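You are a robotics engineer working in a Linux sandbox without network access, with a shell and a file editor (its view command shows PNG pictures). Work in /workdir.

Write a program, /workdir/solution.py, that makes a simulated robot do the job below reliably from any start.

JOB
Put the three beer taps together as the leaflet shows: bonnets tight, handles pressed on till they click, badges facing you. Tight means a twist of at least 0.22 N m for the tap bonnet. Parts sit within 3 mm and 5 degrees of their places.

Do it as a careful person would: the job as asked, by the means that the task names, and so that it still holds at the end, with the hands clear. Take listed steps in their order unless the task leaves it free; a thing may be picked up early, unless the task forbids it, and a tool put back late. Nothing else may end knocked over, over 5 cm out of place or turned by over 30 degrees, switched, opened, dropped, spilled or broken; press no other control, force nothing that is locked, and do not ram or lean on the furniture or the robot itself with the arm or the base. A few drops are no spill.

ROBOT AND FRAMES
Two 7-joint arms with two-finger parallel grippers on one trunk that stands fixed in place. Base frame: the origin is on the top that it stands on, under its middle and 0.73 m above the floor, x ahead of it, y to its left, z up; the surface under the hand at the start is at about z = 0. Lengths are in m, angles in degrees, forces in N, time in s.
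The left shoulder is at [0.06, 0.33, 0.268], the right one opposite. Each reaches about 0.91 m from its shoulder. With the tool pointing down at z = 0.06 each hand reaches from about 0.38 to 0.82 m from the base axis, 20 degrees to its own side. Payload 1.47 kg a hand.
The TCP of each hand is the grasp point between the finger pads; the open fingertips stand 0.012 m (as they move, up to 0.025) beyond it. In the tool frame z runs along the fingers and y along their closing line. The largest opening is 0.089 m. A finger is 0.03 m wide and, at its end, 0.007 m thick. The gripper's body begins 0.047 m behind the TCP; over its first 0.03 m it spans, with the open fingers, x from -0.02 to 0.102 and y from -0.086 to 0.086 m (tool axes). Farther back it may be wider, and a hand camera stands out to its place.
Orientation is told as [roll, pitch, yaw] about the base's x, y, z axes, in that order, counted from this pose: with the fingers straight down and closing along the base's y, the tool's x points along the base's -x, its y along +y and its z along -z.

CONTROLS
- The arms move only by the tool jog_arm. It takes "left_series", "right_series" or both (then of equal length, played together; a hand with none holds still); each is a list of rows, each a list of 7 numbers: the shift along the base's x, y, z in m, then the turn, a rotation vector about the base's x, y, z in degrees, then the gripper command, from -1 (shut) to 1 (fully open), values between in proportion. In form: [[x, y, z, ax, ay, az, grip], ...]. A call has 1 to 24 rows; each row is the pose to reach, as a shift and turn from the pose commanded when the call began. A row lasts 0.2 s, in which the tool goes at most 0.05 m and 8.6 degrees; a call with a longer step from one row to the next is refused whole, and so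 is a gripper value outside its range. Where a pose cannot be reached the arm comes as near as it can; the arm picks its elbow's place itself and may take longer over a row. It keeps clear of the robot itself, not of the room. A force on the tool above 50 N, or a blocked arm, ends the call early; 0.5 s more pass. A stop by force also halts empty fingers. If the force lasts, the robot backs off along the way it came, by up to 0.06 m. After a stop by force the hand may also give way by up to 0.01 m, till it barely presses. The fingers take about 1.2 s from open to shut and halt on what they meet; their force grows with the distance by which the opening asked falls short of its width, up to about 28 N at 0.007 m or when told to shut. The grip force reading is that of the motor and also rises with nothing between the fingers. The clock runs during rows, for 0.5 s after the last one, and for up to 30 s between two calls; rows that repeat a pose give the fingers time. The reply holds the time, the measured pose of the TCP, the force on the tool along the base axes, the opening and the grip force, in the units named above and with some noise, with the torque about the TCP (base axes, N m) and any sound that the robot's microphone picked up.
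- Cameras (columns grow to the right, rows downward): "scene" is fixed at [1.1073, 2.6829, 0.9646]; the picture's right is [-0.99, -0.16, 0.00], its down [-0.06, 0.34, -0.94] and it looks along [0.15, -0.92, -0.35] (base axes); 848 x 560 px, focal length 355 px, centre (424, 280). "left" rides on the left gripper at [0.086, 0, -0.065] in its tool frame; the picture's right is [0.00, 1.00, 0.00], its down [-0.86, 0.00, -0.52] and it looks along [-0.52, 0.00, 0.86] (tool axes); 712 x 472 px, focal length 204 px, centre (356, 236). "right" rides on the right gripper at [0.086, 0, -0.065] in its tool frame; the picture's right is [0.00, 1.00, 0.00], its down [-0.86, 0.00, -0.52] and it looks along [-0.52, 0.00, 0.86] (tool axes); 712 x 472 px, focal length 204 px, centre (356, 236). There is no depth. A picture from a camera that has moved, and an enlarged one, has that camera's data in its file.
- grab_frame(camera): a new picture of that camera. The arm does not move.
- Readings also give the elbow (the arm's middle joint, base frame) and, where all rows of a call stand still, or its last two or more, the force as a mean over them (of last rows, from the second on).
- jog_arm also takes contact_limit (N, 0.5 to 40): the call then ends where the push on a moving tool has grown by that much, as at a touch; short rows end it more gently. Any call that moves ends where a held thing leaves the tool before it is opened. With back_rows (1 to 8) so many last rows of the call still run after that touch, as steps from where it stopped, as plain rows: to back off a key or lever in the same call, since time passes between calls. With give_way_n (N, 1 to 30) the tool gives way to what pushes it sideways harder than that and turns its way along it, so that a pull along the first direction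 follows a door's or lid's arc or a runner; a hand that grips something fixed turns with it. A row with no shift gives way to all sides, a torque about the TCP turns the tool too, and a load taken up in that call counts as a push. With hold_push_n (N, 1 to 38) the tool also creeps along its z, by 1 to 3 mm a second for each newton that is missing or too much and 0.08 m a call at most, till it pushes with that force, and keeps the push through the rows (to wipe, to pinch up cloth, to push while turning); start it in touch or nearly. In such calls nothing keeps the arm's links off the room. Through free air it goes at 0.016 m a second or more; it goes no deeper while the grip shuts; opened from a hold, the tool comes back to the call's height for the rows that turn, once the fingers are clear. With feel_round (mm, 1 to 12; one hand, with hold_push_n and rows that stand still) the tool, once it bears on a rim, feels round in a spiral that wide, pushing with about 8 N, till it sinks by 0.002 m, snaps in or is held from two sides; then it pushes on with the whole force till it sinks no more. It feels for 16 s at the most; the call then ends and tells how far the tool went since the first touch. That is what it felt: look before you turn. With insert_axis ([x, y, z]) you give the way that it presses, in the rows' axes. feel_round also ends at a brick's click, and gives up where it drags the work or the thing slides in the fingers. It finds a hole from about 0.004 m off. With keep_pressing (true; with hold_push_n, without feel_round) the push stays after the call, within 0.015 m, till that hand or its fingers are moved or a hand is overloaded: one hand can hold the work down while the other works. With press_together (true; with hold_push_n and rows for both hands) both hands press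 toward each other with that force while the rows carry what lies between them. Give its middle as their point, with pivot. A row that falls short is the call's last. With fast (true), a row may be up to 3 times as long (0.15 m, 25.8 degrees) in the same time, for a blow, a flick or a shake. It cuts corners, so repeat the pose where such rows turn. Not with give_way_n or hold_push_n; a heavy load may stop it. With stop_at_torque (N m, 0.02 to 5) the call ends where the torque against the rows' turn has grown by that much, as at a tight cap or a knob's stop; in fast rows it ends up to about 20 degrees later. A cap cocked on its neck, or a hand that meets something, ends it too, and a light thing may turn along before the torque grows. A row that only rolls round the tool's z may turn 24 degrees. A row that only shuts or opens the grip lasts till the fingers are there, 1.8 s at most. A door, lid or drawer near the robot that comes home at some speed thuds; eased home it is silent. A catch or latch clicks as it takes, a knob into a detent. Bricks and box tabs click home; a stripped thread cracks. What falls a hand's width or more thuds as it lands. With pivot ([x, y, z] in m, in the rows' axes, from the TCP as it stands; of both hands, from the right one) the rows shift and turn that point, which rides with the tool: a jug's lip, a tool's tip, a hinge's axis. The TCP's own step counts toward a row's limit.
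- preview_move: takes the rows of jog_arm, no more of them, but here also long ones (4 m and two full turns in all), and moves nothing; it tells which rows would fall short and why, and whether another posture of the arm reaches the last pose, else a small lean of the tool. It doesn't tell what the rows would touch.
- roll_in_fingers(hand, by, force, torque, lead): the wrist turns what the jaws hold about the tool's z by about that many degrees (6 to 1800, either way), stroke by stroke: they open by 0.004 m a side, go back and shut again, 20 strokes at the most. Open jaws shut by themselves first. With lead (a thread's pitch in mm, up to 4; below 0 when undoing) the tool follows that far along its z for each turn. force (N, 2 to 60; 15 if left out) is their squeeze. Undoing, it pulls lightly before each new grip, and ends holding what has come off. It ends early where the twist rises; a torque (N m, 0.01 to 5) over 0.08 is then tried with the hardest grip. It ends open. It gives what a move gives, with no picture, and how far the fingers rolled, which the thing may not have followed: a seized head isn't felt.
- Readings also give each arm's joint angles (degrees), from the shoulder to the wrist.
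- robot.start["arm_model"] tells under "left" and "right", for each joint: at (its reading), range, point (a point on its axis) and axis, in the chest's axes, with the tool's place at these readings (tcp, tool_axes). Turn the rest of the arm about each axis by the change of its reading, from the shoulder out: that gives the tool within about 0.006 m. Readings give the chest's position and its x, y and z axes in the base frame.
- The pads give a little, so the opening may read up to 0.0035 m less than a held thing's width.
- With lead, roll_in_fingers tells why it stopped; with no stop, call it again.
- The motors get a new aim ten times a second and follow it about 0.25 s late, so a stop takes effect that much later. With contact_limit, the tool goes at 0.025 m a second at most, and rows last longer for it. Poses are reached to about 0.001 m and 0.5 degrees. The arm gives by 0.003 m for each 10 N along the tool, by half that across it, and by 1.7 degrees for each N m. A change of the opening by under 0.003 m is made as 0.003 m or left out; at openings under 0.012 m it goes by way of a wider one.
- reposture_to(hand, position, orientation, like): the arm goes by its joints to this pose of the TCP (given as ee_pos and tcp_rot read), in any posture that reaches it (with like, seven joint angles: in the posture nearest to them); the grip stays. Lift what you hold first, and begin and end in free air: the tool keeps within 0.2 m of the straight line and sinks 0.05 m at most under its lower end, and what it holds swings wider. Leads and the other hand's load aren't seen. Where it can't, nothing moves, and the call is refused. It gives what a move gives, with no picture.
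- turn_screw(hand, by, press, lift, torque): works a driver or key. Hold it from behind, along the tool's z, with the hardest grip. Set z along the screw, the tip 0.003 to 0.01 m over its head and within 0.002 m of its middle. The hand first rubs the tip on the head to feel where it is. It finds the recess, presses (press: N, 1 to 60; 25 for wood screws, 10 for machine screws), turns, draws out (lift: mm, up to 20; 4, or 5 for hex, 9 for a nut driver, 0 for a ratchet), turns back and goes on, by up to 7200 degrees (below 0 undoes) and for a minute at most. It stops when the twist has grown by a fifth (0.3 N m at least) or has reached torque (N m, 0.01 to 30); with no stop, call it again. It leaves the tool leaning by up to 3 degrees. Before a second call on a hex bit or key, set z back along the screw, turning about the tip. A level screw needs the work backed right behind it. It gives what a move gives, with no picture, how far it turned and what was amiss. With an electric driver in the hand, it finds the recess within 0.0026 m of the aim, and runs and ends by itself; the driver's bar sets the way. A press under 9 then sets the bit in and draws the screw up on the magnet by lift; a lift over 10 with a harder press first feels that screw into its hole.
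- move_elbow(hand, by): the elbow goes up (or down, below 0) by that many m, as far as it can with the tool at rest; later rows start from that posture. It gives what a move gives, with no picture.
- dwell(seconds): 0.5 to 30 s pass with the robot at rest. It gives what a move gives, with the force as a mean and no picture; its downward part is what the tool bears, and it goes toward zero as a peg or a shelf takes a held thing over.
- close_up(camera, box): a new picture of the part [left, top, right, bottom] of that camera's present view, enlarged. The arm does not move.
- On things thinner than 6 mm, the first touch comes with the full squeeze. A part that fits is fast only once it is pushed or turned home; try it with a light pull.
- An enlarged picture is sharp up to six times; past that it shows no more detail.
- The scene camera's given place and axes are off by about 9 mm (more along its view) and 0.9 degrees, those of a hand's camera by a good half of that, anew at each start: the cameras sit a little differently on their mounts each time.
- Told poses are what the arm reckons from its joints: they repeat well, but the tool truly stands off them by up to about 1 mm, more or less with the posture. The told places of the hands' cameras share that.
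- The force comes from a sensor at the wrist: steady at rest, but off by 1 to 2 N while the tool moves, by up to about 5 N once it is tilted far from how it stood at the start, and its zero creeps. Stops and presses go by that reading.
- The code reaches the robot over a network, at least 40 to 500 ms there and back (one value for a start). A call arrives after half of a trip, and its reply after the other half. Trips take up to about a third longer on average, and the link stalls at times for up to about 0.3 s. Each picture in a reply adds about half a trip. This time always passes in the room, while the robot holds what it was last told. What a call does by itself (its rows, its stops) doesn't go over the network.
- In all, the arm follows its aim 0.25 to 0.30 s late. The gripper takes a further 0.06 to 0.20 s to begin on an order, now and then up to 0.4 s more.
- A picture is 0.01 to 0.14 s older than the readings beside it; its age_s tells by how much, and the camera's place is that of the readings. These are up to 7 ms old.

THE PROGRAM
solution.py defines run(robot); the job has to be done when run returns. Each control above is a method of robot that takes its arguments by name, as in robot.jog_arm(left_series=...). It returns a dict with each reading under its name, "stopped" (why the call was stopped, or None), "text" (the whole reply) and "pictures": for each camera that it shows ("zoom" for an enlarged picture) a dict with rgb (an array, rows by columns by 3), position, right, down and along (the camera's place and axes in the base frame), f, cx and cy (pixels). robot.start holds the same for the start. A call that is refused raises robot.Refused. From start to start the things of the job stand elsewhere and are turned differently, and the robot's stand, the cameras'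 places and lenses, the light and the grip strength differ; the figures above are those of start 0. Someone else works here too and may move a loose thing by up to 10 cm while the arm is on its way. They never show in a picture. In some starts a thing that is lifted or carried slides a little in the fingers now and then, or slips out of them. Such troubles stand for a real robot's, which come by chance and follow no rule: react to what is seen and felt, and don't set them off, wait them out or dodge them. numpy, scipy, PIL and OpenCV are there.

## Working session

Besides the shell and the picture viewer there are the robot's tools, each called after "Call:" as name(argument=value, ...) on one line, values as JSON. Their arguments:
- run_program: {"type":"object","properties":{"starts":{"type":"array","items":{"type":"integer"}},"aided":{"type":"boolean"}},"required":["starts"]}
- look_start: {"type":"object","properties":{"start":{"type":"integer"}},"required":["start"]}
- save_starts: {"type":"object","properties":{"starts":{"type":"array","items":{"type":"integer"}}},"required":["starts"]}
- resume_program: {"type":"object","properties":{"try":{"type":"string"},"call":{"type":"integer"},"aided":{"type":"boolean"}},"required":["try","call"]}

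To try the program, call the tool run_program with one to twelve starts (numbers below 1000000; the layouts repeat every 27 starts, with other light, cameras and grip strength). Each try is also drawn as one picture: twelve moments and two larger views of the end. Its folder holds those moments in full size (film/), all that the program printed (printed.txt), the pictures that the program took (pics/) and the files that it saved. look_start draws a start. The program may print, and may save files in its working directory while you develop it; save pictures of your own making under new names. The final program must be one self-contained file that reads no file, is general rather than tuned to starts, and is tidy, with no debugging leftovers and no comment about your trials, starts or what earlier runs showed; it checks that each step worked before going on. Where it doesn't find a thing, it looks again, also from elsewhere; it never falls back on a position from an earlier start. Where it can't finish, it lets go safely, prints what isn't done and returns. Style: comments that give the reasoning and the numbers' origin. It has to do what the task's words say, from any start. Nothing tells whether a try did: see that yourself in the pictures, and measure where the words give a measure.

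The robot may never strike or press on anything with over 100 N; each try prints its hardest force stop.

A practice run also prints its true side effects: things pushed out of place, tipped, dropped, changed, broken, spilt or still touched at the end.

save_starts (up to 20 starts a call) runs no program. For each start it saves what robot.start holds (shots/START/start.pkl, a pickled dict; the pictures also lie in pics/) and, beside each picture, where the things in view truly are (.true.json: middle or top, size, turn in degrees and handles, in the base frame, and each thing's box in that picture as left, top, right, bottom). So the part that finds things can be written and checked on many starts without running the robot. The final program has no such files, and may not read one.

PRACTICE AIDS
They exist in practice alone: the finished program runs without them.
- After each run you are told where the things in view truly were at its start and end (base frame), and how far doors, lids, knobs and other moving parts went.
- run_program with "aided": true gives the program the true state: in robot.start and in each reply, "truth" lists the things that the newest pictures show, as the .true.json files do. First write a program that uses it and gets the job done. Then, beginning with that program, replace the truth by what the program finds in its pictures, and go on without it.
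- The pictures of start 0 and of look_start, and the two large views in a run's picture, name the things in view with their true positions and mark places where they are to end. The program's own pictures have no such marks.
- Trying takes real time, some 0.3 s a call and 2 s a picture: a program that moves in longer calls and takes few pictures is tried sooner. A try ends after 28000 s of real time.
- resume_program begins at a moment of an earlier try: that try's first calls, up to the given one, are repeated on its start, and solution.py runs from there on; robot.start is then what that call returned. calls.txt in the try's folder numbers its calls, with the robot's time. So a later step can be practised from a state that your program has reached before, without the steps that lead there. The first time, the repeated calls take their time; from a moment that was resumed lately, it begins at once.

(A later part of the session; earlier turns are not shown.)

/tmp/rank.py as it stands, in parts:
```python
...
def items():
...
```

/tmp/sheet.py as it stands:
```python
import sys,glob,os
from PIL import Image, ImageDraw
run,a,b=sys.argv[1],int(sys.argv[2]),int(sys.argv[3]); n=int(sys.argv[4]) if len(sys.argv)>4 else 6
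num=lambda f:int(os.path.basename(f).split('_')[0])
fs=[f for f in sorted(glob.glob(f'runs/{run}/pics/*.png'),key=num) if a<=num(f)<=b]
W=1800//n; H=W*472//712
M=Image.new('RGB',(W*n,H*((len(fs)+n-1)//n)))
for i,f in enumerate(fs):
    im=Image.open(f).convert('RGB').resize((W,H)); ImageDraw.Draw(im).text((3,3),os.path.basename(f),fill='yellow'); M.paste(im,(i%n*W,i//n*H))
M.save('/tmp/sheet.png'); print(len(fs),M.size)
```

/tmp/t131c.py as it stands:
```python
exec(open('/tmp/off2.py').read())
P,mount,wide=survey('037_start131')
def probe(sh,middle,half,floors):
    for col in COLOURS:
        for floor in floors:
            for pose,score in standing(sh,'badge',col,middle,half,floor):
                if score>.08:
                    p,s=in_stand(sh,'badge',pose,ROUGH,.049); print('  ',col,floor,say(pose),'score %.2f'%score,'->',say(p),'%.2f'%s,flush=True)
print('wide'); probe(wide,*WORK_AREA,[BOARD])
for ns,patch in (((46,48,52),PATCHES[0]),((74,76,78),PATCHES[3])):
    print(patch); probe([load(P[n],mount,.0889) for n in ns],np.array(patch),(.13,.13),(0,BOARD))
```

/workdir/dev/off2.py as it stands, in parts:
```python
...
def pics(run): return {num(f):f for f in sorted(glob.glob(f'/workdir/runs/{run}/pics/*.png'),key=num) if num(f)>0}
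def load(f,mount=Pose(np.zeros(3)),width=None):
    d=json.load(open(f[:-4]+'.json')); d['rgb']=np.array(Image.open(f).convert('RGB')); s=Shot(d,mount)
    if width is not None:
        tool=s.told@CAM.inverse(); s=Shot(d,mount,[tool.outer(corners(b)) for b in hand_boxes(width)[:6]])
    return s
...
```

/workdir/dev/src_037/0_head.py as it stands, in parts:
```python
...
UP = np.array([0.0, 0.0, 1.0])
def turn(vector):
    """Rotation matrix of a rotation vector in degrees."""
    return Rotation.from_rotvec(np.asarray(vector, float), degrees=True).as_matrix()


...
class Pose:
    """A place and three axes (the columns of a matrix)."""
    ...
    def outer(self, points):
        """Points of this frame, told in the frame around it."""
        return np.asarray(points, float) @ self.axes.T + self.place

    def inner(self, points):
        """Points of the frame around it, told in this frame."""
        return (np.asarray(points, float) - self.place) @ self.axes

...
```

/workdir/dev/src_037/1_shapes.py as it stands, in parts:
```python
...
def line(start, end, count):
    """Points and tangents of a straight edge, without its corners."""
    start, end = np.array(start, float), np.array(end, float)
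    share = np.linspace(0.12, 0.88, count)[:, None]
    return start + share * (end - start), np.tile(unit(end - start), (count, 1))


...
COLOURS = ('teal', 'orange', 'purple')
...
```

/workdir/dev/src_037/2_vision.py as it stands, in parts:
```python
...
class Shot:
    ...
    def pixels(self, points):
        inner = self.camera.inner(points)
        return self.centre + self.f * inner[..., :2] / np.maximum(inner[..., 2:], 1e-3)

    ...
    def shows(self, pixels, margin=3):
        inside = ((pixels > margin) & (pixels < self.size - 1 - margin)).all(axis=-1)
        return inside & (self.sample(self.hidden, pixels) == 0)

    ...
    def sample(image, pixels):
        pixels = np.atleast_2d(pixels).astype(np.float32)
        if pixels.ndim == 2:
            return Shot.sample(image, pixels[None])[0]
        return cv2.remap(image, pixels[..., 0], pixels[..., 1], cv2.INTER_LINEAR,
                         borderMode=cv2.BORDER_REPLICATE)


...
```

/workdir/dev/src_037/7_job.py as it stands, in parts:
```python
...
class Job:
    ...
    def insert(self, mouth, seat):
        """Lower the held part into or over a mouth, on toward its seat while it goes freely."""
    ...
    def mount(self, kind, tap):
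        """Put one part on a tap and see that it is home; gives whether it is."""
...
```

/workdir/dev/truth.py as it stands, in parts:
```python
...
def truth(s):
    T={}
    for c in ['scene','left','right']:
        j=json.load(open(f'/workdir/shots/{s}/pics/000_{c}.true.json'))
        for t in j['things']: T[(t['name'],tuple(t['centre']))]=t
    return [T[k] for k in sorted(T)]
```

```bash
cd /workdir; ps aux | grep mounts | head; sed -n 178,290p solution.py; sed -n 444,498p solution.py; cat /tmp/off2.py | head -20; cat dev/off.py | head -40
```

```text
agent    13122  0.0  0.0   4320  2676 ?        S    14:37   0:00 grep mounts
        return points[seen], tangents[seen]


class Badge(Turned):
    """A disc on a flat tab; x is the way that the print faces. In a slot the tab does not show."""

    def __init__(self, tab_shows):
        self.height, self.radius, self.middle = 0.079, 0.03, 0.049
        rims = [circle(0.0297, x, 64) for x in (-0.0037, 0.0037)]
        self.circles = [(p[:, [2, 0, 1]] + self.middle * UP, t[:, [2, 0, 1]]) for p, t in rims]
        ends = [(-0.01, 0.02), (-0.01, 0), (0.01, 0), (0.01, 0.02)]
        tab = [line((x, *a), (x, *b), 10) for x in (-0.003, 0.003) for a, b in zip(ends, ends[1:])]
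        self.skin = np.vstack([points[::2] for points, _ in self.circles]
                              + [points[::3] for points, _ in tab])
        self.circles += tab * tab_shows

    def distance(self, points):
        x, y, z = np.moveaxis(points, -1, 0)
        disc = np.maximum(np.hypot(y, z - self.middle) - self.radius, abs(x) - 0.004)
        tab = np.max([abs(x) - 0.0033, abs(y) - 0.0103, -z - 0.0003, z - self.middle], axis=0)
        return np.minimum(disc, tab)

    def contains(self, points):
        # The edges are drawn 0.3 mm inside the outline, as they are rounded.
        return self.distance(points) < -0.0004

    def curves(self, eye):
        curves = list(self.circles)
        away = np.hypot(eye[1], eye[2] - self.middle)
        bearing = np.arctan2(eye[2] - self.middle, eye[1])
        for angle in bearing + np.array([-1, 1]) * np.arccos(min(1, self.radius / away)):
            y, z = self.radius * np.cos(angle), self.middle + self.radius * np.sin(angle)
            curves.append(line([-0.003, y, z], [0.003, y, z], 10))
        return joined(curves)


class Socket:
    """The top of a badge's socket: its slot and its outer edge, in the plane z = 0."""

    def __init__(self):
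        curves = []
        for x, y in ((0.0037, 0.0107), (0.0075, 0.0157)):
            ends = [(-x, -y, 0), (x, -y, 0), (x, y, 0), (-x, y, 0), (-x, -y, 0)]
            curves += [line(a, b, 12) for a, b in zip(ends, ends[1:])]
        self.curves = joined(curves)

    def edges(self, _eye):
        return self.curves


SHAPES = {
    'piston': Turned([(0.008, 0), (0.008, 0.0294), (0.0045, 0.03), (0.0045, 0.075),
                      (0.0033, 0.077)],
                     circles=[(0.008, 0.0083), (0.008, 0.0199), (0.008, 0.0223), (0.0033, 0.077)],
                     brims=[(0.0081, 0.0294)], under=[(0.0074, 0)],
                     sides=[(0.01, 0.0294), (0.034, 0.075)]),
    'seal': Turned([(0.0109, 0), (0.0109, 0.0085), (0.0104, 0.009)],
                   circles=[(0.011, 0.0004), (0.005, 0.009)], brims=[(0.0109, 0.0085)],
                   under=[(0.005, 0)], sides=[(0, 0.0085)]),
    # The bonnet's flank mirrors what is round it, so only its end faces give edges.
    'bonnet': Turned([(0.0174, 0), (0.0174, 0.0204), (0.0168, 0.021)],
                     circles=[(0.0174, 0.0204), (0.0053, 0.021)],
                     under=[(0.0174, 0), (0.0148, 0), (0.0053, 0.018)], bore=(0.0149, 0.0181)),
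    'collar': Turned([(0.01, 0), (0.01, 0.0113), (0.0093, 0.012)],
                     circles=[(0.01, 0.0005), (0.005, 0.012)], brims=[(0.01, 0.0113)],
                     under=[(0.005, 0)], sides=[(0, 0.0113)]),
    'handle': Turned([(0.0087, 0), (0.0089, 0.021), (0.0101, 0.04), (0.0118, 0.06),
                      (0.0125, 0.075), (0.0123, 0.079), (0.009, 0.082)],
                     circles=[(0.0087, 0)], brims=[(0.0123, 0.079)],
                     sides=[(0, 0.021), (0.021, 0.04), (0.04, 0.06), (0.06, 0.075)]),
    'badge': Badge(tab_shows=False),
    'whole badge': Badge(tab_shows=True),
    # Marks to aim at, each with its origin on its top: a piston's stem, a tap's rim, a socket.
    'stem': Turned([(0.0045, -0.022), (0.0045, -0.002), (0.0033, 0)], circles=[(0.0033, 0)],
                   sides=[(-0.012, -0.002)]),
    'rim': Turned([(0.0134, -0.001), (0.0134, 0)], circles=[(0.0134, 0), (0.0084, 0)]),
    'socket': Socket(),
}

# The font's frame has its origin on the counter under the middle tap and x out of its front.
BOARD = 0.008                           # thickness of the boards that the parts stand on
TRAY = 0.016                            # top of the drip tray
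RIM = 0.106                             # height of the taps' open rims
PITCH = 0.09                            # from tap to tap
SOCKET_BACK, SOCKET_TOP = 0.07, 0.117   # a badge's socket: behind its tap, above the counter
STEM_TOP = 0.047                        # a seated piston's end above the rim
COLOURS = ('teal', 'orange', 'purple')


class Part:
    """A part, posed in the base frame or, while it is held, in the tool's."""

    def __init__(self, kind, colour, pose):
        self.kind, self.colour, self.pose = kind, colour, pose
        self.shape = SHAPES[kind]

    def middle(self):
        return self.pose.outer(self.shape.height / 2 * UP)

    def fallen(self):
        """Whether it is tilted further than its stand lets it; a badge's rack has much play."""
        return self.pose.tilt() > (15 if self.kind == 'badge' else 6)

    def extent(self):
        """Half the size of a picture, round the middle, that takes in the part."""
        return max(0.45 * self.shape.height, self.shape.radius) + 0.012

    def surface(self):
        return self.pose.outer(self.shape.skin)


# ------------------------------------------------------------------------------------------------
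# Measuring in pictures


def nearest_edges(shot, pixels, along, span):
    """Look across each expected edge for the real one: its pixels, normals, and if it is there."""
    normals = along[:, ::-1] * [-1, 1]
    offsets = np.arange(-np.ceil(span) - 1, np.ceil(span) + 1.1, 0.5)
    across = pixels[:, None] + offsets[:, None] * normals[:, None]
    profile = sum(shot.sample(shot.soft, across + k * along[:, None]) for k in (-1, 0, 1)) / 3
    slope = np.linalg.norm(profile[:, 2:] - profile[:, :-2], axis=2)
    left, mid, right = slope[:, :-2], slope[:, 1:-1], slope[:, 2:]
    offsets = offsets[2:-2]
    # Of the slope's crests the strong and near one wins; a parabola places it between samples.
    merit = np.sqrt(mid) * np.exp(-0.5 * (offsets / span) ** 2) * (mid >= left) * (mid > right)
    best = np.arange(len(merit)), merit.argmax(axis=1)
    bend = np.minimum(left[best] - 2 * mid[best] + right[best], -1e-6)
    offset = offsets[best[1]] + 0.25 * (left[best] - right[best]) / bend
    # A slope of 4 levels a pixel stands out from the cameras' grain.
    return pixels + offset[:, None] * normals, normals, merit[best] > np.sqrt(4)


def fit_edges(shots, shape, posed, spread, reaches):
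    """Fit a shape to the edges in the pictures; gives its pose and the share of edges that fit.

    posed makes a pose from some numbers, and spread tells how far from 0 each is likely to lie.
    Edges are looked for within each of the reaches in turn, so the fit goes from coarse to fine.
    """
    spread = np.array(spread, float)
    x, support = np.zeros(len(spread)), 0.0
    for reach in reaches:
        pose, found, total = posed(x * spread), [], 0
        for shot in shots:
            points, pixels, along = shot.edges(shape, pose)
            span = max(1.5, reach * shot.scale(pose.place))
            edge, normals, there = nearest_edges(shot, pixels, along, span)
            shown = shot.shows(pixels, 6)
            good = shown & there
            total += shown.sum()
            found.append((shot, points[good], edge[good], normals[good], span / 4))

        def misses(x):
            pose = posed(x * spread)
            return np.concatenate([((shot.pixels(pose.outer(points)) - edge) * normals).sum(1) / fit
                                   for shot, points, edge, normals, fit in found])

        def softened(x):
            """Far misses are other edges, so their pull fades (a Cauchy loss)."""
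            miss = misses(x)
            return np.r_[np.sign(miss) * np.sqrt(np.log1p(miss ** 2)), x]

        x = least_squares(softened, x, max_nfev=12).x
        support = (abs(misses(x)) < 1.5).sum() / max(total, 1)
    return posed(x * spread), float(support)


# ------------------------------------------------------------------------------------------------
import sys,glob,os,json,time
import numpy as np
from PIL import Image, ImageDraw
sys.dont_write_bytecode=True
exec(''.join(l for f in sorted(glob.glob('/workdir/dev/src/*.py')) for l in open(f) if not l.rstrip().endswith('#dbg')))
np.set_printoptions(precision=1,suppress=True,linewidth=200)
num=lambda f:int(os.path.basename(f).split('_')[0])
CAM=Pose([.086,0,-.065],np.array([[0,1,0],[-.857,0,-.515],[-.515,0,.857]]).T)
def pics(run): return {num(f):f for f in sorted(glob.glob(f'/workdir/runs/{run}/pics/*.png'),key=num) if num(f)>0}
def load(f,mount=Pose(np.zeros(3)),width=None):
    d=json.load(open(f[:-4]+'.json')); d['rgb']=np.array(Image.open(f).convert('RGB')); s=Shot(d,mount)
    if width is not None:
        tool=s.told@CAM.inverse(); s=Shot(d,mount,[tool.outer(corners(b)) for b in hand_boxes(width)[:6]])
    return s
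def survey(run):
    P=pics(run); ns=sorted(P); wide=[n for n in ns if P[n].endswith('left.png')][:12]; near=[n for n in ns if P[n].endswith('zoom.png')][:6]
    mount=find_mount([load(P[n]) for n in wide+near])
    return P,mount,[load(P[n],mount,.0889) for n in wide]
def say(p): return '%s tilt %.1f head %.0f'%(p.outer(.049*UP)*1000,p.tilt(),heading(p.axes[:,0]))
import sys,pickle,glob,json,time,numpy as np,cv2
np.set_printoptions(precision=4,suppress=True,linewidth=170)
for f in sorted(glob.glob('/workdir/dev/src/*.py')): exec(compile(open(f).read(),f,'exec'))
sys.path.insert(0,'/workdir/dev')
from vis import CAL
from sheet import sheet
from truth import truth
def mount(s): c=np.array(CAL[s]); return Pose(c[:3]/1000,turn(c[3:]))
def load(s,run='008'): return {l['tag']:Shot(l['pic'],mount(s)) for l in pickle.load(open(f'/workdir/runs/{run}_start{s}/log.pkl','rb'))}
def overlay(shot,shape,pose,k=1,im=None,col=(0,255,0)):
    im=cv2.resize(shot.rgb,None,fx=k,fy=k,interpolation=cv2.INTER_CUBIC) if im is None else im
    for u in shot.pixels(pose.outer(shape.edges(pose.inner(shot.camera.place))[0])):
        cv2.circle(im,tuple(int(a) for a in np.round(((u+.5)*k-.5)*16)),10,col,-1,cv2.LINE_AA,4)
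    return im
def crop(shot,shape,pose,n=300,half=None):
    P=shot.pixels(pose.outer(shape.edges(pose.inner(shot.camera.place))[0])); c=(P.max(0)+P.min(0))/2; h=half or (P.max(0)-P.min(0)).max()*0.65
    k=n/2/h; M=np.array([[k,0,n/2-k*c[0]],[0,k,n/2-k*c[1]]]); im=cv2.warpAffine(shot.rgb,M,(n,n),flags=cv2.INTER_CUBIC)
    for u in (P-c)*k+n/2: cv2.circle(im,tuple(int(a) for a in np.round(u*16)),10,(0,255,0),-1,cv2.LINE_AA,4)
    return im
def pics(run):
    out=[]
    for f in sorted(glob.glob(f'/workdir/runs/{run}/pics/*.png')):
        if f.split('/')[-1].startswith('000') or 'scene' in f: continue
        j=json.load(open(f[:-3]+'json')); j['rgb']=cv2.imread(f)[...,::-1]; j['file']=f; out.append(j)
    return out
```

```bash
cd /workdir; time python3 /tmp/t131c.py
```

```text
wide
   teal 0.008 [382. 724.  57.] tilt 0.0 head 6 score 0.63 -> [383.2 724.   58.8] tilt 0.0 head 7 0.64
   teal 0.008 [228. 920.  57.] tilt 0.0 head 30 score 0.50 -> [228.2 912.4  62.6] tilt 0.0 head 28 0.29
   orange 0.008 [256. 972.  57.] tilt 0.0 head 30 score 0.49 -> [253.7 964.6  63.3] tilt 0.0 head 24 0.26
   orange 0.008 [406. 564.  57.] tilt 0.0 head 22 score 0.38 -> [403.  563.5  58.1] tilt 0.0 head 19 0.31
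   purple 0.008 [394. 634.  57.] tilt 0.0 head 6 score 0.53 -> [394.9 634.7  58.7] tilt 0.0 head 8 0.68
   purple 0.008 [204. 868.  57.] tilt 0.0 head 30 score 0.46 -> [205.4 865.4  59.4] tilt 0.0 head 36 0.21
(0.4, 0.6)
   teal 0 [382. 710.  49.] tilt 0.0 head 22 score 0.39 -> [385.4 710.8  51.1] tilt 0.0 head 13 0.29
   teal 0.008 [382. 720.  57.] tilt 0.0 head 6 score 0.51 -> [383.4 721.5  57.3] tilt 0.0 head 8 0.46
   orange 0 [408. 558.  49.] tilt 0.0 head 18 score 0.41 -> [406.1 558.8  50.2] tilt 0.0 head 11 0.28
   orange 0 [420. 676.  49.] tilt 0.0 head 6 score 0.17 -> [419.4 675.5  51. ] tilt 12.8 head 6 0.30
   orange 0.008 [408. 556.  57.] tilt 0.0 head 18 score 0.37 -> [406.7 554.   53.8] tilt 0.0 head 10 0.29
   orange 0.008 [422. 676.  57.] tilt 0.0 head 6 score 0.15 -> [421.4 674.8  59. ] tilt 12.8 head 6 0.29
   purple 0 [390. 644.  49.] tilt 0.0 head -6 score 0.28 -> [387.3 643.5  45.3] tilt 0.0 head 5 0.30
   purple 0.008 [394. 630.  57.] tilt 0.0 head 10 score 0.45 -> [394.1 633.6  56.5] tilt 0.0 head 9 0.46
(0.28, 0.6)
   teal 0 [384. 728.  49.] tilt 0.0 head 2 score 0.70 -> [382.7 728.8  51.1] tilt 0.0 head 8 0.45
   teal 0.008 [384. 714.  57.] tilt 0.0 head 2 score 0.67 -> [383.8 715.3  56.3] tilt 0.0 head 8 0.25
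   orange 0 [384. 572.  49.] tilt 0.0 head 6 score 0.36 -> [378.8 571.5  51.3] tilt 0.0 head 10 0.26
   orange 0 [376. 630.  49.] tilt 0.0 head 10 score 0.19 -> [376.5 629.4  47.8] tilt 0.0 head 15 0.23
   orange 0.008 [384. 574.  57.] tilt 0.0 head 14 score 0.28 -> [386.  576.6  61.2] tilt 0.0 head 7 0.27
   orange 0.008 [410. 530.  57.] tilt 0.0 head -2 score 0.14 -> [408.1 533.2  60.3] tilt 0.0 head 4 0.18
   purple 0 [396. 634.  49.] tilt 0.0 head 6 score 0.73 -> [394.6 634.4  58.3] tilt 0.0 head 8 0.57
   purple 0.008 [394. 636.  57.] tilt 0.0 head 6 score 0.78 -> [394.6 634.4  58.3] tilt 0.0 head 8 0.58
real	1m7.211s
user	0m41.034s
sys	0m0.419s
```

```bash
cd /workdir; cat dev/truth.py; ls runs/*/mount.npy | wc -l; python3 - <<'E'
import sys; sys.path.insert(0,'/workdir/dev')
from truth import truth
t=truth(3)
print(type(t)); 
for k in (t if isinstance(t,(list,tuple)) else t.items()):
    print(k)
E
```

```text
import json, numpy as np
def truth(s):
    T={}
    for c in ['scene','left','right']:
        j=json.load(open(f'/workdir/shots/{s}/pics/000_{c}.true.json'))
        for t in j['things']: T[(t['name'],tuple(t['centre']))]=t
    return [T[k] for k in sorted(T)]
49
<class 'list'>
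{'name': 'brass collar', 'centre': [0.301, 0.975, 0.014], 'size': [0.02, 0.02, 0.012], 'yaw': 100.0, 'tilt': 0, 'foot_top_z': [0.008, 0.02]}
{'name': 'brass collar', 'centre': [0.31, 0.921, 0.014], 'size': [0.02, 0.02, 0.012], 'yaw': 100.0, 'tilt': 0, 'foot_top_z': [0.008, 0.02]}
{'name': 'brass collar', 'centre': [0.319, 0.866, 0.014], 'size': [0.02, 0.02, 0.012], 'yaw': 100.0, 'tilt': 0, 'foot_top_z': [0.008, 0.02]}
{'name': 'orange badge', 'centre': [0.389, 0.523, 0.048], 'size': [0.06, 0.008, 0.079], 'yaw': 80.0, 'tilt': 0, 'foot_top_z': [0.008, 0.087], 'box': [599, 160, 656, 175]}
{'name': 'orange tap handle', 'centre': [0.236, 0.964, 0.049], 'size': [0.025, 0.025, 0.082], 'yaw': 100.0, 'tilt': 0, 'foot_top_z': [0.008, 0.09]}
{'name': 'purple badge', 'centre': [0.404, 0.612, 0.048], 'size': [0.06, 0.008, 0.079], 'yaw': 80.0, 'tilt': 0, 'foot_top_z': [0.008, 0.087], 'box': [653, 170, 703, 184]}
{'name': 'red seal', 'centre': [0.231, 0.376, 0.013], 'size': [0.022, 0.022, 0.009], 'yaw': 121.0, 'tilt': 0, 'foot_top_z': [0.008, 0.017], 'box': [557, 41, 579, 62]}
{'name': 'red seal', 'centre': [0.259, 0.329, 0.013], 'size': [0.022, 0.022, 0.009], 'yaw': 121.0, 'tilt': 0, 'foot_top_z': [0.008, 0.017], 'box': [519, 66, 538, 85]}
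{'name': 'red seal', 'centre': [0.288, 0.281, 0.013], 'size': [0.022, 0.022, 0.009], 'yaw': 121.0, 'tilt': 0, 'foot_top_z': [0.008, 0.017], 'box': [483, 89, 500, 106]}
{'name': 'tap bonnet', 'centre': [0.313, 0.36, 0.019], 'size': [0.036, 0.036, 0.021], 'yaw': 121.0, 'tilt': 0, 'foot_top_z': [0.008, 0.029], 'box': [520, 102, 552, 128]}
{'name': 'tap bonnet', 'centre': [0.344, 0.309, 0.019], 'size': [0.036, 0.036, 0.021], 'yaw': 121.0, 'tilt': 0, 'foot_top_z': [0.008, 0.029], 'box': [484, 124, 513, 148]}
{'name': 'tap piston', 'centre': [0.175, 0.343, 0.047], 'size': [0.016, 0.016, 0.077], 'yaw': 121.0, 'tilt': 0, 'foot_top_z': [0.008, 0.085]}
{'name': 'tap piston', 'centre': [0.204, 0.295, 0.047], 'size': [0.016, 0.016, 0.077], 'yaw': 121.0, 'tilt': 0, 'foot_top_z': [0.008, 0.085], 'box': [516, 0, 571, 34]}
{'name': 'tap piston', 'centre': [0.232, 0.248, 0.047], 'size': [0.016, 0.016, 0.077], 'yaw': 121.0, 'tilt': 0, 'foot_top_z': [0.008, 0.085], 'box': [477, 32, 518, 60]}
{'name': 'teal badge', 'centre': [0.418, 0.7, 0.048], 'size': [0.06, 0.008, 0.079], 'yaw': 80.0, 'tilt': 0, 'foot_top_z': [0.008, 0.087], 'box': [699, 179, 712, 186]}
{'name': 'teal tap handle', 'centre': [0.245, 0.91, 0.049], 'size': [0.025, 0.025, 0.082], 'yaw': 100.0, 'tilt': 0, 'foot_top_z': [0.008, 0.09]}
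```

```bash
cd /workdir; cat > dev/bench.py <<'E'
exec(open('/workdir/dev/off2.py').read())
sys.path.insert(0,'/workdir/dev')
from truth import truth
B={20:([(.382,.744),(.41,.566),(.396,.655)],99),21:([(.413,.748),(.41,.568),(.411,.658)],89),22:([(.354,.713),(.405,.54),(.379,.627)],106),23:([(.384,.724),(.407,.545),(.395,.634)],97),24:([(.411,.744),(.351,.574),(.381,.659)],71),25:([(.424,.733),(.423,.553),(.423,.643)],90),26:([(.383,.699),(.352,.522),(.368,.611)],80)}
def badges(st):
    st%=27
    if st in B: return {c:(np.array(p),B[st][1]-90) for c,p in zip(COLOURS,B[st][0])}
    return {t['name'].split()[0]:(np.array(t['centre'][:2]),t['yaw']-90) for t in truth(st) if 'badge' in t['name']}
def wides(run):
    P=pics(run); ns=sorted(P); wide=[n for n in ns if P[n].endswith('left.png')][:12]
    m=np.load(f'/workdir/runs/{run}/mount.npy'); mount=Pose(m[:,3],m[:,:3])
    return [load(P[n],mount,.0889) for n in wide]
def runs():
    seen={}
    for f in sorted(glob.glob('/workdir/runs/03[2-7]_*/mount.npy')):
        r=f.split('/')[-2]; seen[int(r.split('start')[1])]=r
    return sorted(seen.items())
E
cat > /tmp/hue.py <<'E'
exec(open('/workdir/dev/bench.py').read())
def hsv(px): return cv2.cvtColor(px.reshape(1,-1,3).astype(np.float32)/255,cv2.COLOR_RGB2HSV)[0]
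tiles=[]
for st,r in runs():
    T=badges(st)
    if 'orange' not in T: print(st,'none'); continue
    W=wides(r); p,h=T['orange']; pose=Pose([*p,.008],turn(h*UP))
    disc=np.array([[0,a,.049+b] for a in np.linspace(-.02,.02,9) for b in np.linspace(-.015,.025,9) if np.hypot(a,b)<.026])
    toward=np.sign(pose.inner([*T['purple'][0],0])[1]) if 'purple' in T else 1
    wood=np.array([[a,toward*b,0] for a in np.linspace(-.012,.012,5) for b in np.linspace(.038,.052,5)])
    D=[];K=[]
    for s in W:
        for pts,L in ((disc,D),(wood,K)):
            px=s.pixels(pose.outer(pts)); ok=s.shows(px)
            if ok.any(): L.append(hsv(s.sample(s.rgb,px)[ok]))
    D=np.vstack(D);K=np.vstack(K)
    print(f'{st:7d} disc hue',np.percentile(D[:,0],[10,50,90]),'sat',np.percentile(D[:,1],[10,50,90])*100,'| wood hue',np.percentile(K[:,0],[25,50,75]),'sat',np.percentile(K[:,1],[25,50,75])*100,flush=True)
E
sleep 120; python3 /tmp/hue.py
```

```text
      0 disc hue [19.1 25.  30.3] sat [46.1 59.2 82.7] | wood hue [35.6 42.9 52.5] sat [18.4 31.7 40.5]
      7 disc hue [18.6 25.4 34.5] sat [45.9 66.3 86.7] | wood hue [34.7 37.4 42.7] sat [34.5 46.2 51.3]
     11 disc hue [20.7 27.  31.7] sat [45.1 58.5 76.8] | wood hue [37.9 50.3 60. ] sat [12.7 24.7 35.3]
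     15 disc hue [19.6 22.5 25.5] sat [63.3 73.7 83.4] | wood hue [32.8 34.3 36.5] sat [35.4 44.1 48.1]
     19 disc hue [18.7 21.1 22.4] sat [65.6 75.2 83.1] | wood hue [30.6 31.9 33.3] sat [36.1 44.1 48.9]
     20 disc hue [20.  23.  25.4] sat [60.  70.3 81.9] | wood hue [35.1 37.3 41.8] sat [29.4 40.4 43.1]
     21 disc hue [19.9 20.8 23.6] sat [60.  75.9 82.1] | wood hue [33.7 34.6 35.4] sat [35.2 38.2 43.1]
     22 disc hue [19.4 22.1 27.5] sat [62.4 71.5 83.8] | wood hue [32.9 35.1 39.1] sat [33.7 41.4 46. ]
     23 disc hue [19.  22.5 26.1] sat [57.9 68.  76.3] | wood hue [33.6 35.8 39.7] sat [24.6 31.9 36.9]
     24 disc hue [20.  23.3 24.6] sat [63.1 71.8 86.3] | wood hue [35.1 36.8 40.3] sat [29.1 39.  43.1]
     25 disc hue [19.  20.5 23. ] sat [67.2 80.6 87. ] | wood hue [31.4 32.6 33.6] sat [43.3 46.6 51.2]
     26 disc hue [20.  21.3 22.2] sat [65.  76.8 81.4] | wood hue [33.2 34.8 35.7] sat [36.6 42.1 46.3]
     28 disc hue [17.9 18.8 19.6] sat [69.7 79.2 84.5] | wood hue [27.7 28.7 29.3] sat [45.4 50.4 54.5]
     29 disc hue [20.2 25.2 28.7] sat [52.5 60.8 75.2] | wood hue [33.5 38.2 45.6] sat [24.  36.3 43.3]
     31 disc hue [18.7 21.5 23.9] sat [64.3 73.2 80.7] | wood hue [32.2 33.7 35.9] sat [33.3 41.2 45.2]
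     33 disc hue [19.8 20.7 21.4] sat [70.7 79.4 83.6] | wood hue [32.7 34.1 34.9] sat [39.9 44.9 48.8]
     35 disc hue [18.8 20.  20.9] sat [61.7 75.6 81.2] | wood hue [31.8 33.1 33.8] sat [35.8 39.1 42.7]
     39 disc hue [17.9 19.3 20.8] sat [59.9 74.3 80.9] | wood hue [31.6 33.7 34.9] sat [34.4 38.2 42.4]
     41 disc hue [19. 33. 40.] sat [40.3 54.1 74.8] | wood hue [35.8 58.6 60. ] sat [10.2 21.  38.4]
     43 disc hue [19.1 24.3 28.7] sat [56.6 66.1 81. ] | wood hue [32.8 37.7 46.3] sat [24.7 34.5 40.5]
     55 disc hue [19.7 22.1 24.3] sat [65.9 77.4 85.2] | wood hue [33.4 34.9 36.6] sat [39.9 45.  51.1]
     66 disc hue [19.3 20.1 21.3] sat [65.2 78.3 83.3] | wood hue [31.8 33.  33.6] sat [38.8 42.3 46.9]
     71 disc hue [18.7 19.9 22.5] sat [62.6 79.  86.2] | wood hue [30.7 31.7 32.6] sat [37.8 41.2 45.9]
     81 disc hue [19.8 22.4 24.1] sat [68.  79.3 85.3] | wood hue [34.3 35.8 36.8] sat [39.6 45.7 50. ]
     83 disc hue [19.  20.2 21.4] sat [65.2 76.9 80.2] | wood hue [30.6 32.  32.7] sat [36.1 41.5 44.8]
     86 disc hue [20.6 21.5 22.3] sat [63.  74.8 82.9] | wood hue [35.7 37.5 38.6] sat [31.  38.6 42.2]
     90 disc hue [19.6 21.3 22.3] sat [73.3 82.4 86.2] | wood hue [32.1 33.9 35. ] sat [41.4 46.3 51.2]
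     91 disc hue [18.2 20.4 21.5] sat [63.6 77.6 82.8] | wood hue [30.7 32.5 34.1] sat [34.4 38.  45.2]
     92 disc hue [18.1 19.1 20.4] sat [66.5 76.5 84.4] | wood hue [30.  31.5 32.1] sat [41.1 45.1 49.1]
     94 disc hue [19.1 24.1 29.1] sat [60.8 69.6 84.7] | wood hue [34.1 36.7 44. ] sat [34.2 43.9 48.6]
     96 disc hue [18.8 19.8 20.9] sat [67.6 79.4 84.7] | wood hue [30.4 31.2 31.7] sat [42.8 46.9 51.1]
     99 disc hue [20.4 23.3 26. ] sat [65.  74.2 82.1] | wood hue [33.8 36.  38.7] sat [36.2 44.8 48.9]
    100 disc hue [18.5 20.6 22.2] sat [69.1 78.8 89. ] | wood hue [29.6 31.2 32.3] sat [38.2 47.2 53.3]
    109 disc hue [19.6 22.7 24.1] sat [63.7 76.  81.2] | wood hue [36.2 37.6 38.9] sat [35.7 41.1 45.3]
    112 disc hue [19.4 22.5 25.4] sat [62.6 72.  86.3] | wood hue [32.3 33.5 35.1] sat [42.6 49.3 53.4]
    115 disc hue [19.2 21.6 25.3] sat [64.9 73.7 82.3] | wood hue [31.8 33.6 37.3] sat [33.3 43.2 47.5]
    120 disc hue [19.3 23.  27.8] sat [54.2 68.2 84.4] | wood hue [34.1 36.2 42.3] sat [31.3 40.2 45.7]
    125 disc hue [21.  24.  25.9] sat [61.6 68.6 76.6] | wood hue [35.8 37.6 39.7] sat [27.7 34.7 40.4]
    128 disc hue [20.7 22.  26.3] sat [56.2 72.1 78. ] | wood hue [34.6 36.4 43.3] sat [26.2 33.1 38.3]
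    131 disc hue [19.8 27.  39.5] sat [39.2 62.2 82.6] | wood hue [36.7 41.3 52.4] sat [29.5 41.8 49.3]
    133 disc hue [21.  24.5 27.1] sat [60.1 68.6 79.7] | wood hue [36.5 41.5 49.5] sat [26.4 36.  42.6]
    134 disc hue [19.1 21.  22.3] sat [59.7 73.1 79.5] | wood hue [30.4 31.8 32.7] sat [34.9 39.2 44.4]
    138 disc hue [20.6 25.  27.9] sat [54.6 66.2 74.6] | wood hue [37.4 40.7 46.4] sat [21.7 31.7 38.2]
    141 disc hue [19.4 25.  29.1] sat [60.6 69.3 81.3] | wood hue [31.7 36.2 46.2] sat [27.8 38.9 45.6]
    143 disc hue [18.9 20.  21. ] sat [67.4 77.5 86.9] | wood hue [30.5 32.  32.8] sat [41.3 45.2 50. ]
    149 disc hue [18.5 19.8 21.5] sat [63.3 79.3 85.8] | wood hue [30.  31.  31.9] sat [40.3 44.7 50. ]
    151 disc hue [19.  19.9 21.9] sat [60.3 77.6 84.8] | wood hue [32.5 33.6 34.3] sat [35.7 39.1 43.5]
   4711 disc hue [19.8 20.7 21.4] sat [67.8 80.2 85.8] | wood hue [33.7 34.7 35.6] sat [41.  44.9 48.3]
 700001 disc hue [19.1 21.1 22.4] sat [68.4 76.3 83.3] | wood hue [31.4 32.7 33.3] sat [35.1 43.7 47.1]
 999983 disc hue [19.9 21.5 23.5] sat [65.9 76.8 80.6] | wood hue [32.5 33.9 34.7] sat [39.9 43.  47.8]
```

```bash
cd /workdir; cat > /tmp/hue2.py <<'E'
exec(open('/workdir/dev/bench.py').read())
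D=[];K=[];S=[]
for st,r in runs():
    T=badges(st)
    W=wides(r); p,h=T['orange']; pose=Pose([*p,.008],turn(h*UP))
    disc=np.array([[0,a,.049+b] for a in np.linspace(-.02,.02,9) for b in np.linspace(-.015,.025,9) if np.hypot(a,b)<.024])
    toward=np.sign(pose.inner([*T['purple'][0],0])[1])
    wood=np.array([[a,toward*b,0] for a in np.linspace(-.012,.012,5) for b in np.linspace(.038,.052,5)])
    for s in W:
        for pts,L in ((disc,D),(wood,K)):
            px=s.pixels(pose.outer(pts)); ok=s.shows(px)
            if ok.any(): L.append(np.c_[s.sample(s.rgb,px)[ok],np.full(ok.sum(),st)])
np.savez('/tmp/px.npz',D=np.vstack(D),K=np.vstack(K))
E
python3 /tmp/hue2.py; cat > /tmp/hue3.py <<'E'
import numpy as np,cv2
Z=np.load('/tmp/px.npz')
def hsv(px): return cv2.cvtColor(px[:,:3].reshape(1,-1,3).astype(np.float32)/255,cv2.COLOR_RGB2HSV)[0]
bands=[(0,150),(150,200),(200,235),(235,248),(248,256)]
im=np.zeros((420,len(bands)*400,3),np.uint8)
for i,(a,b) in enumerate(bands):
    for name,ch in (('D',2),('K',1)):
        P=Z[name]; P=P[(P[:,0]>=a)&(P[:,0]<b)]; H=hsv(P)
        h,_,_=np.histogram2d(H[:,1],H[:,0],bins=(100,130),range=((0,1),(0,65)))
        h=np.log1p(h); h=(255*h/max(h.max(),1)).astype(np.uint8)[::-1]
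        im[:400,i*400:i*400+390,ch]=cv2.resize(h,(390,400),interpolation=cv2.INTER_NEAREST)
    for hh in range(0,65,10): cv2.line(im,(i*400+hh*6,0),(i*400+hh*6,400),(90,60,60)); cv2.putText(im,str(hh),(i*400+hh*6,415),0,.4,(255,255,255))
    for s in range(1,10): cv2.line(im,(i*400,400-s*40),(i*400+390,400-s*40),(90,60,60))
    cv2.putText(im,f'R {a}-{b}',(i*400+200,20),0,.6,(255,255,255))
cv2.imwrite('/tmp/hue.png',im)
E
python3 /tmp/hue3.py
```

```text
(no output)
```

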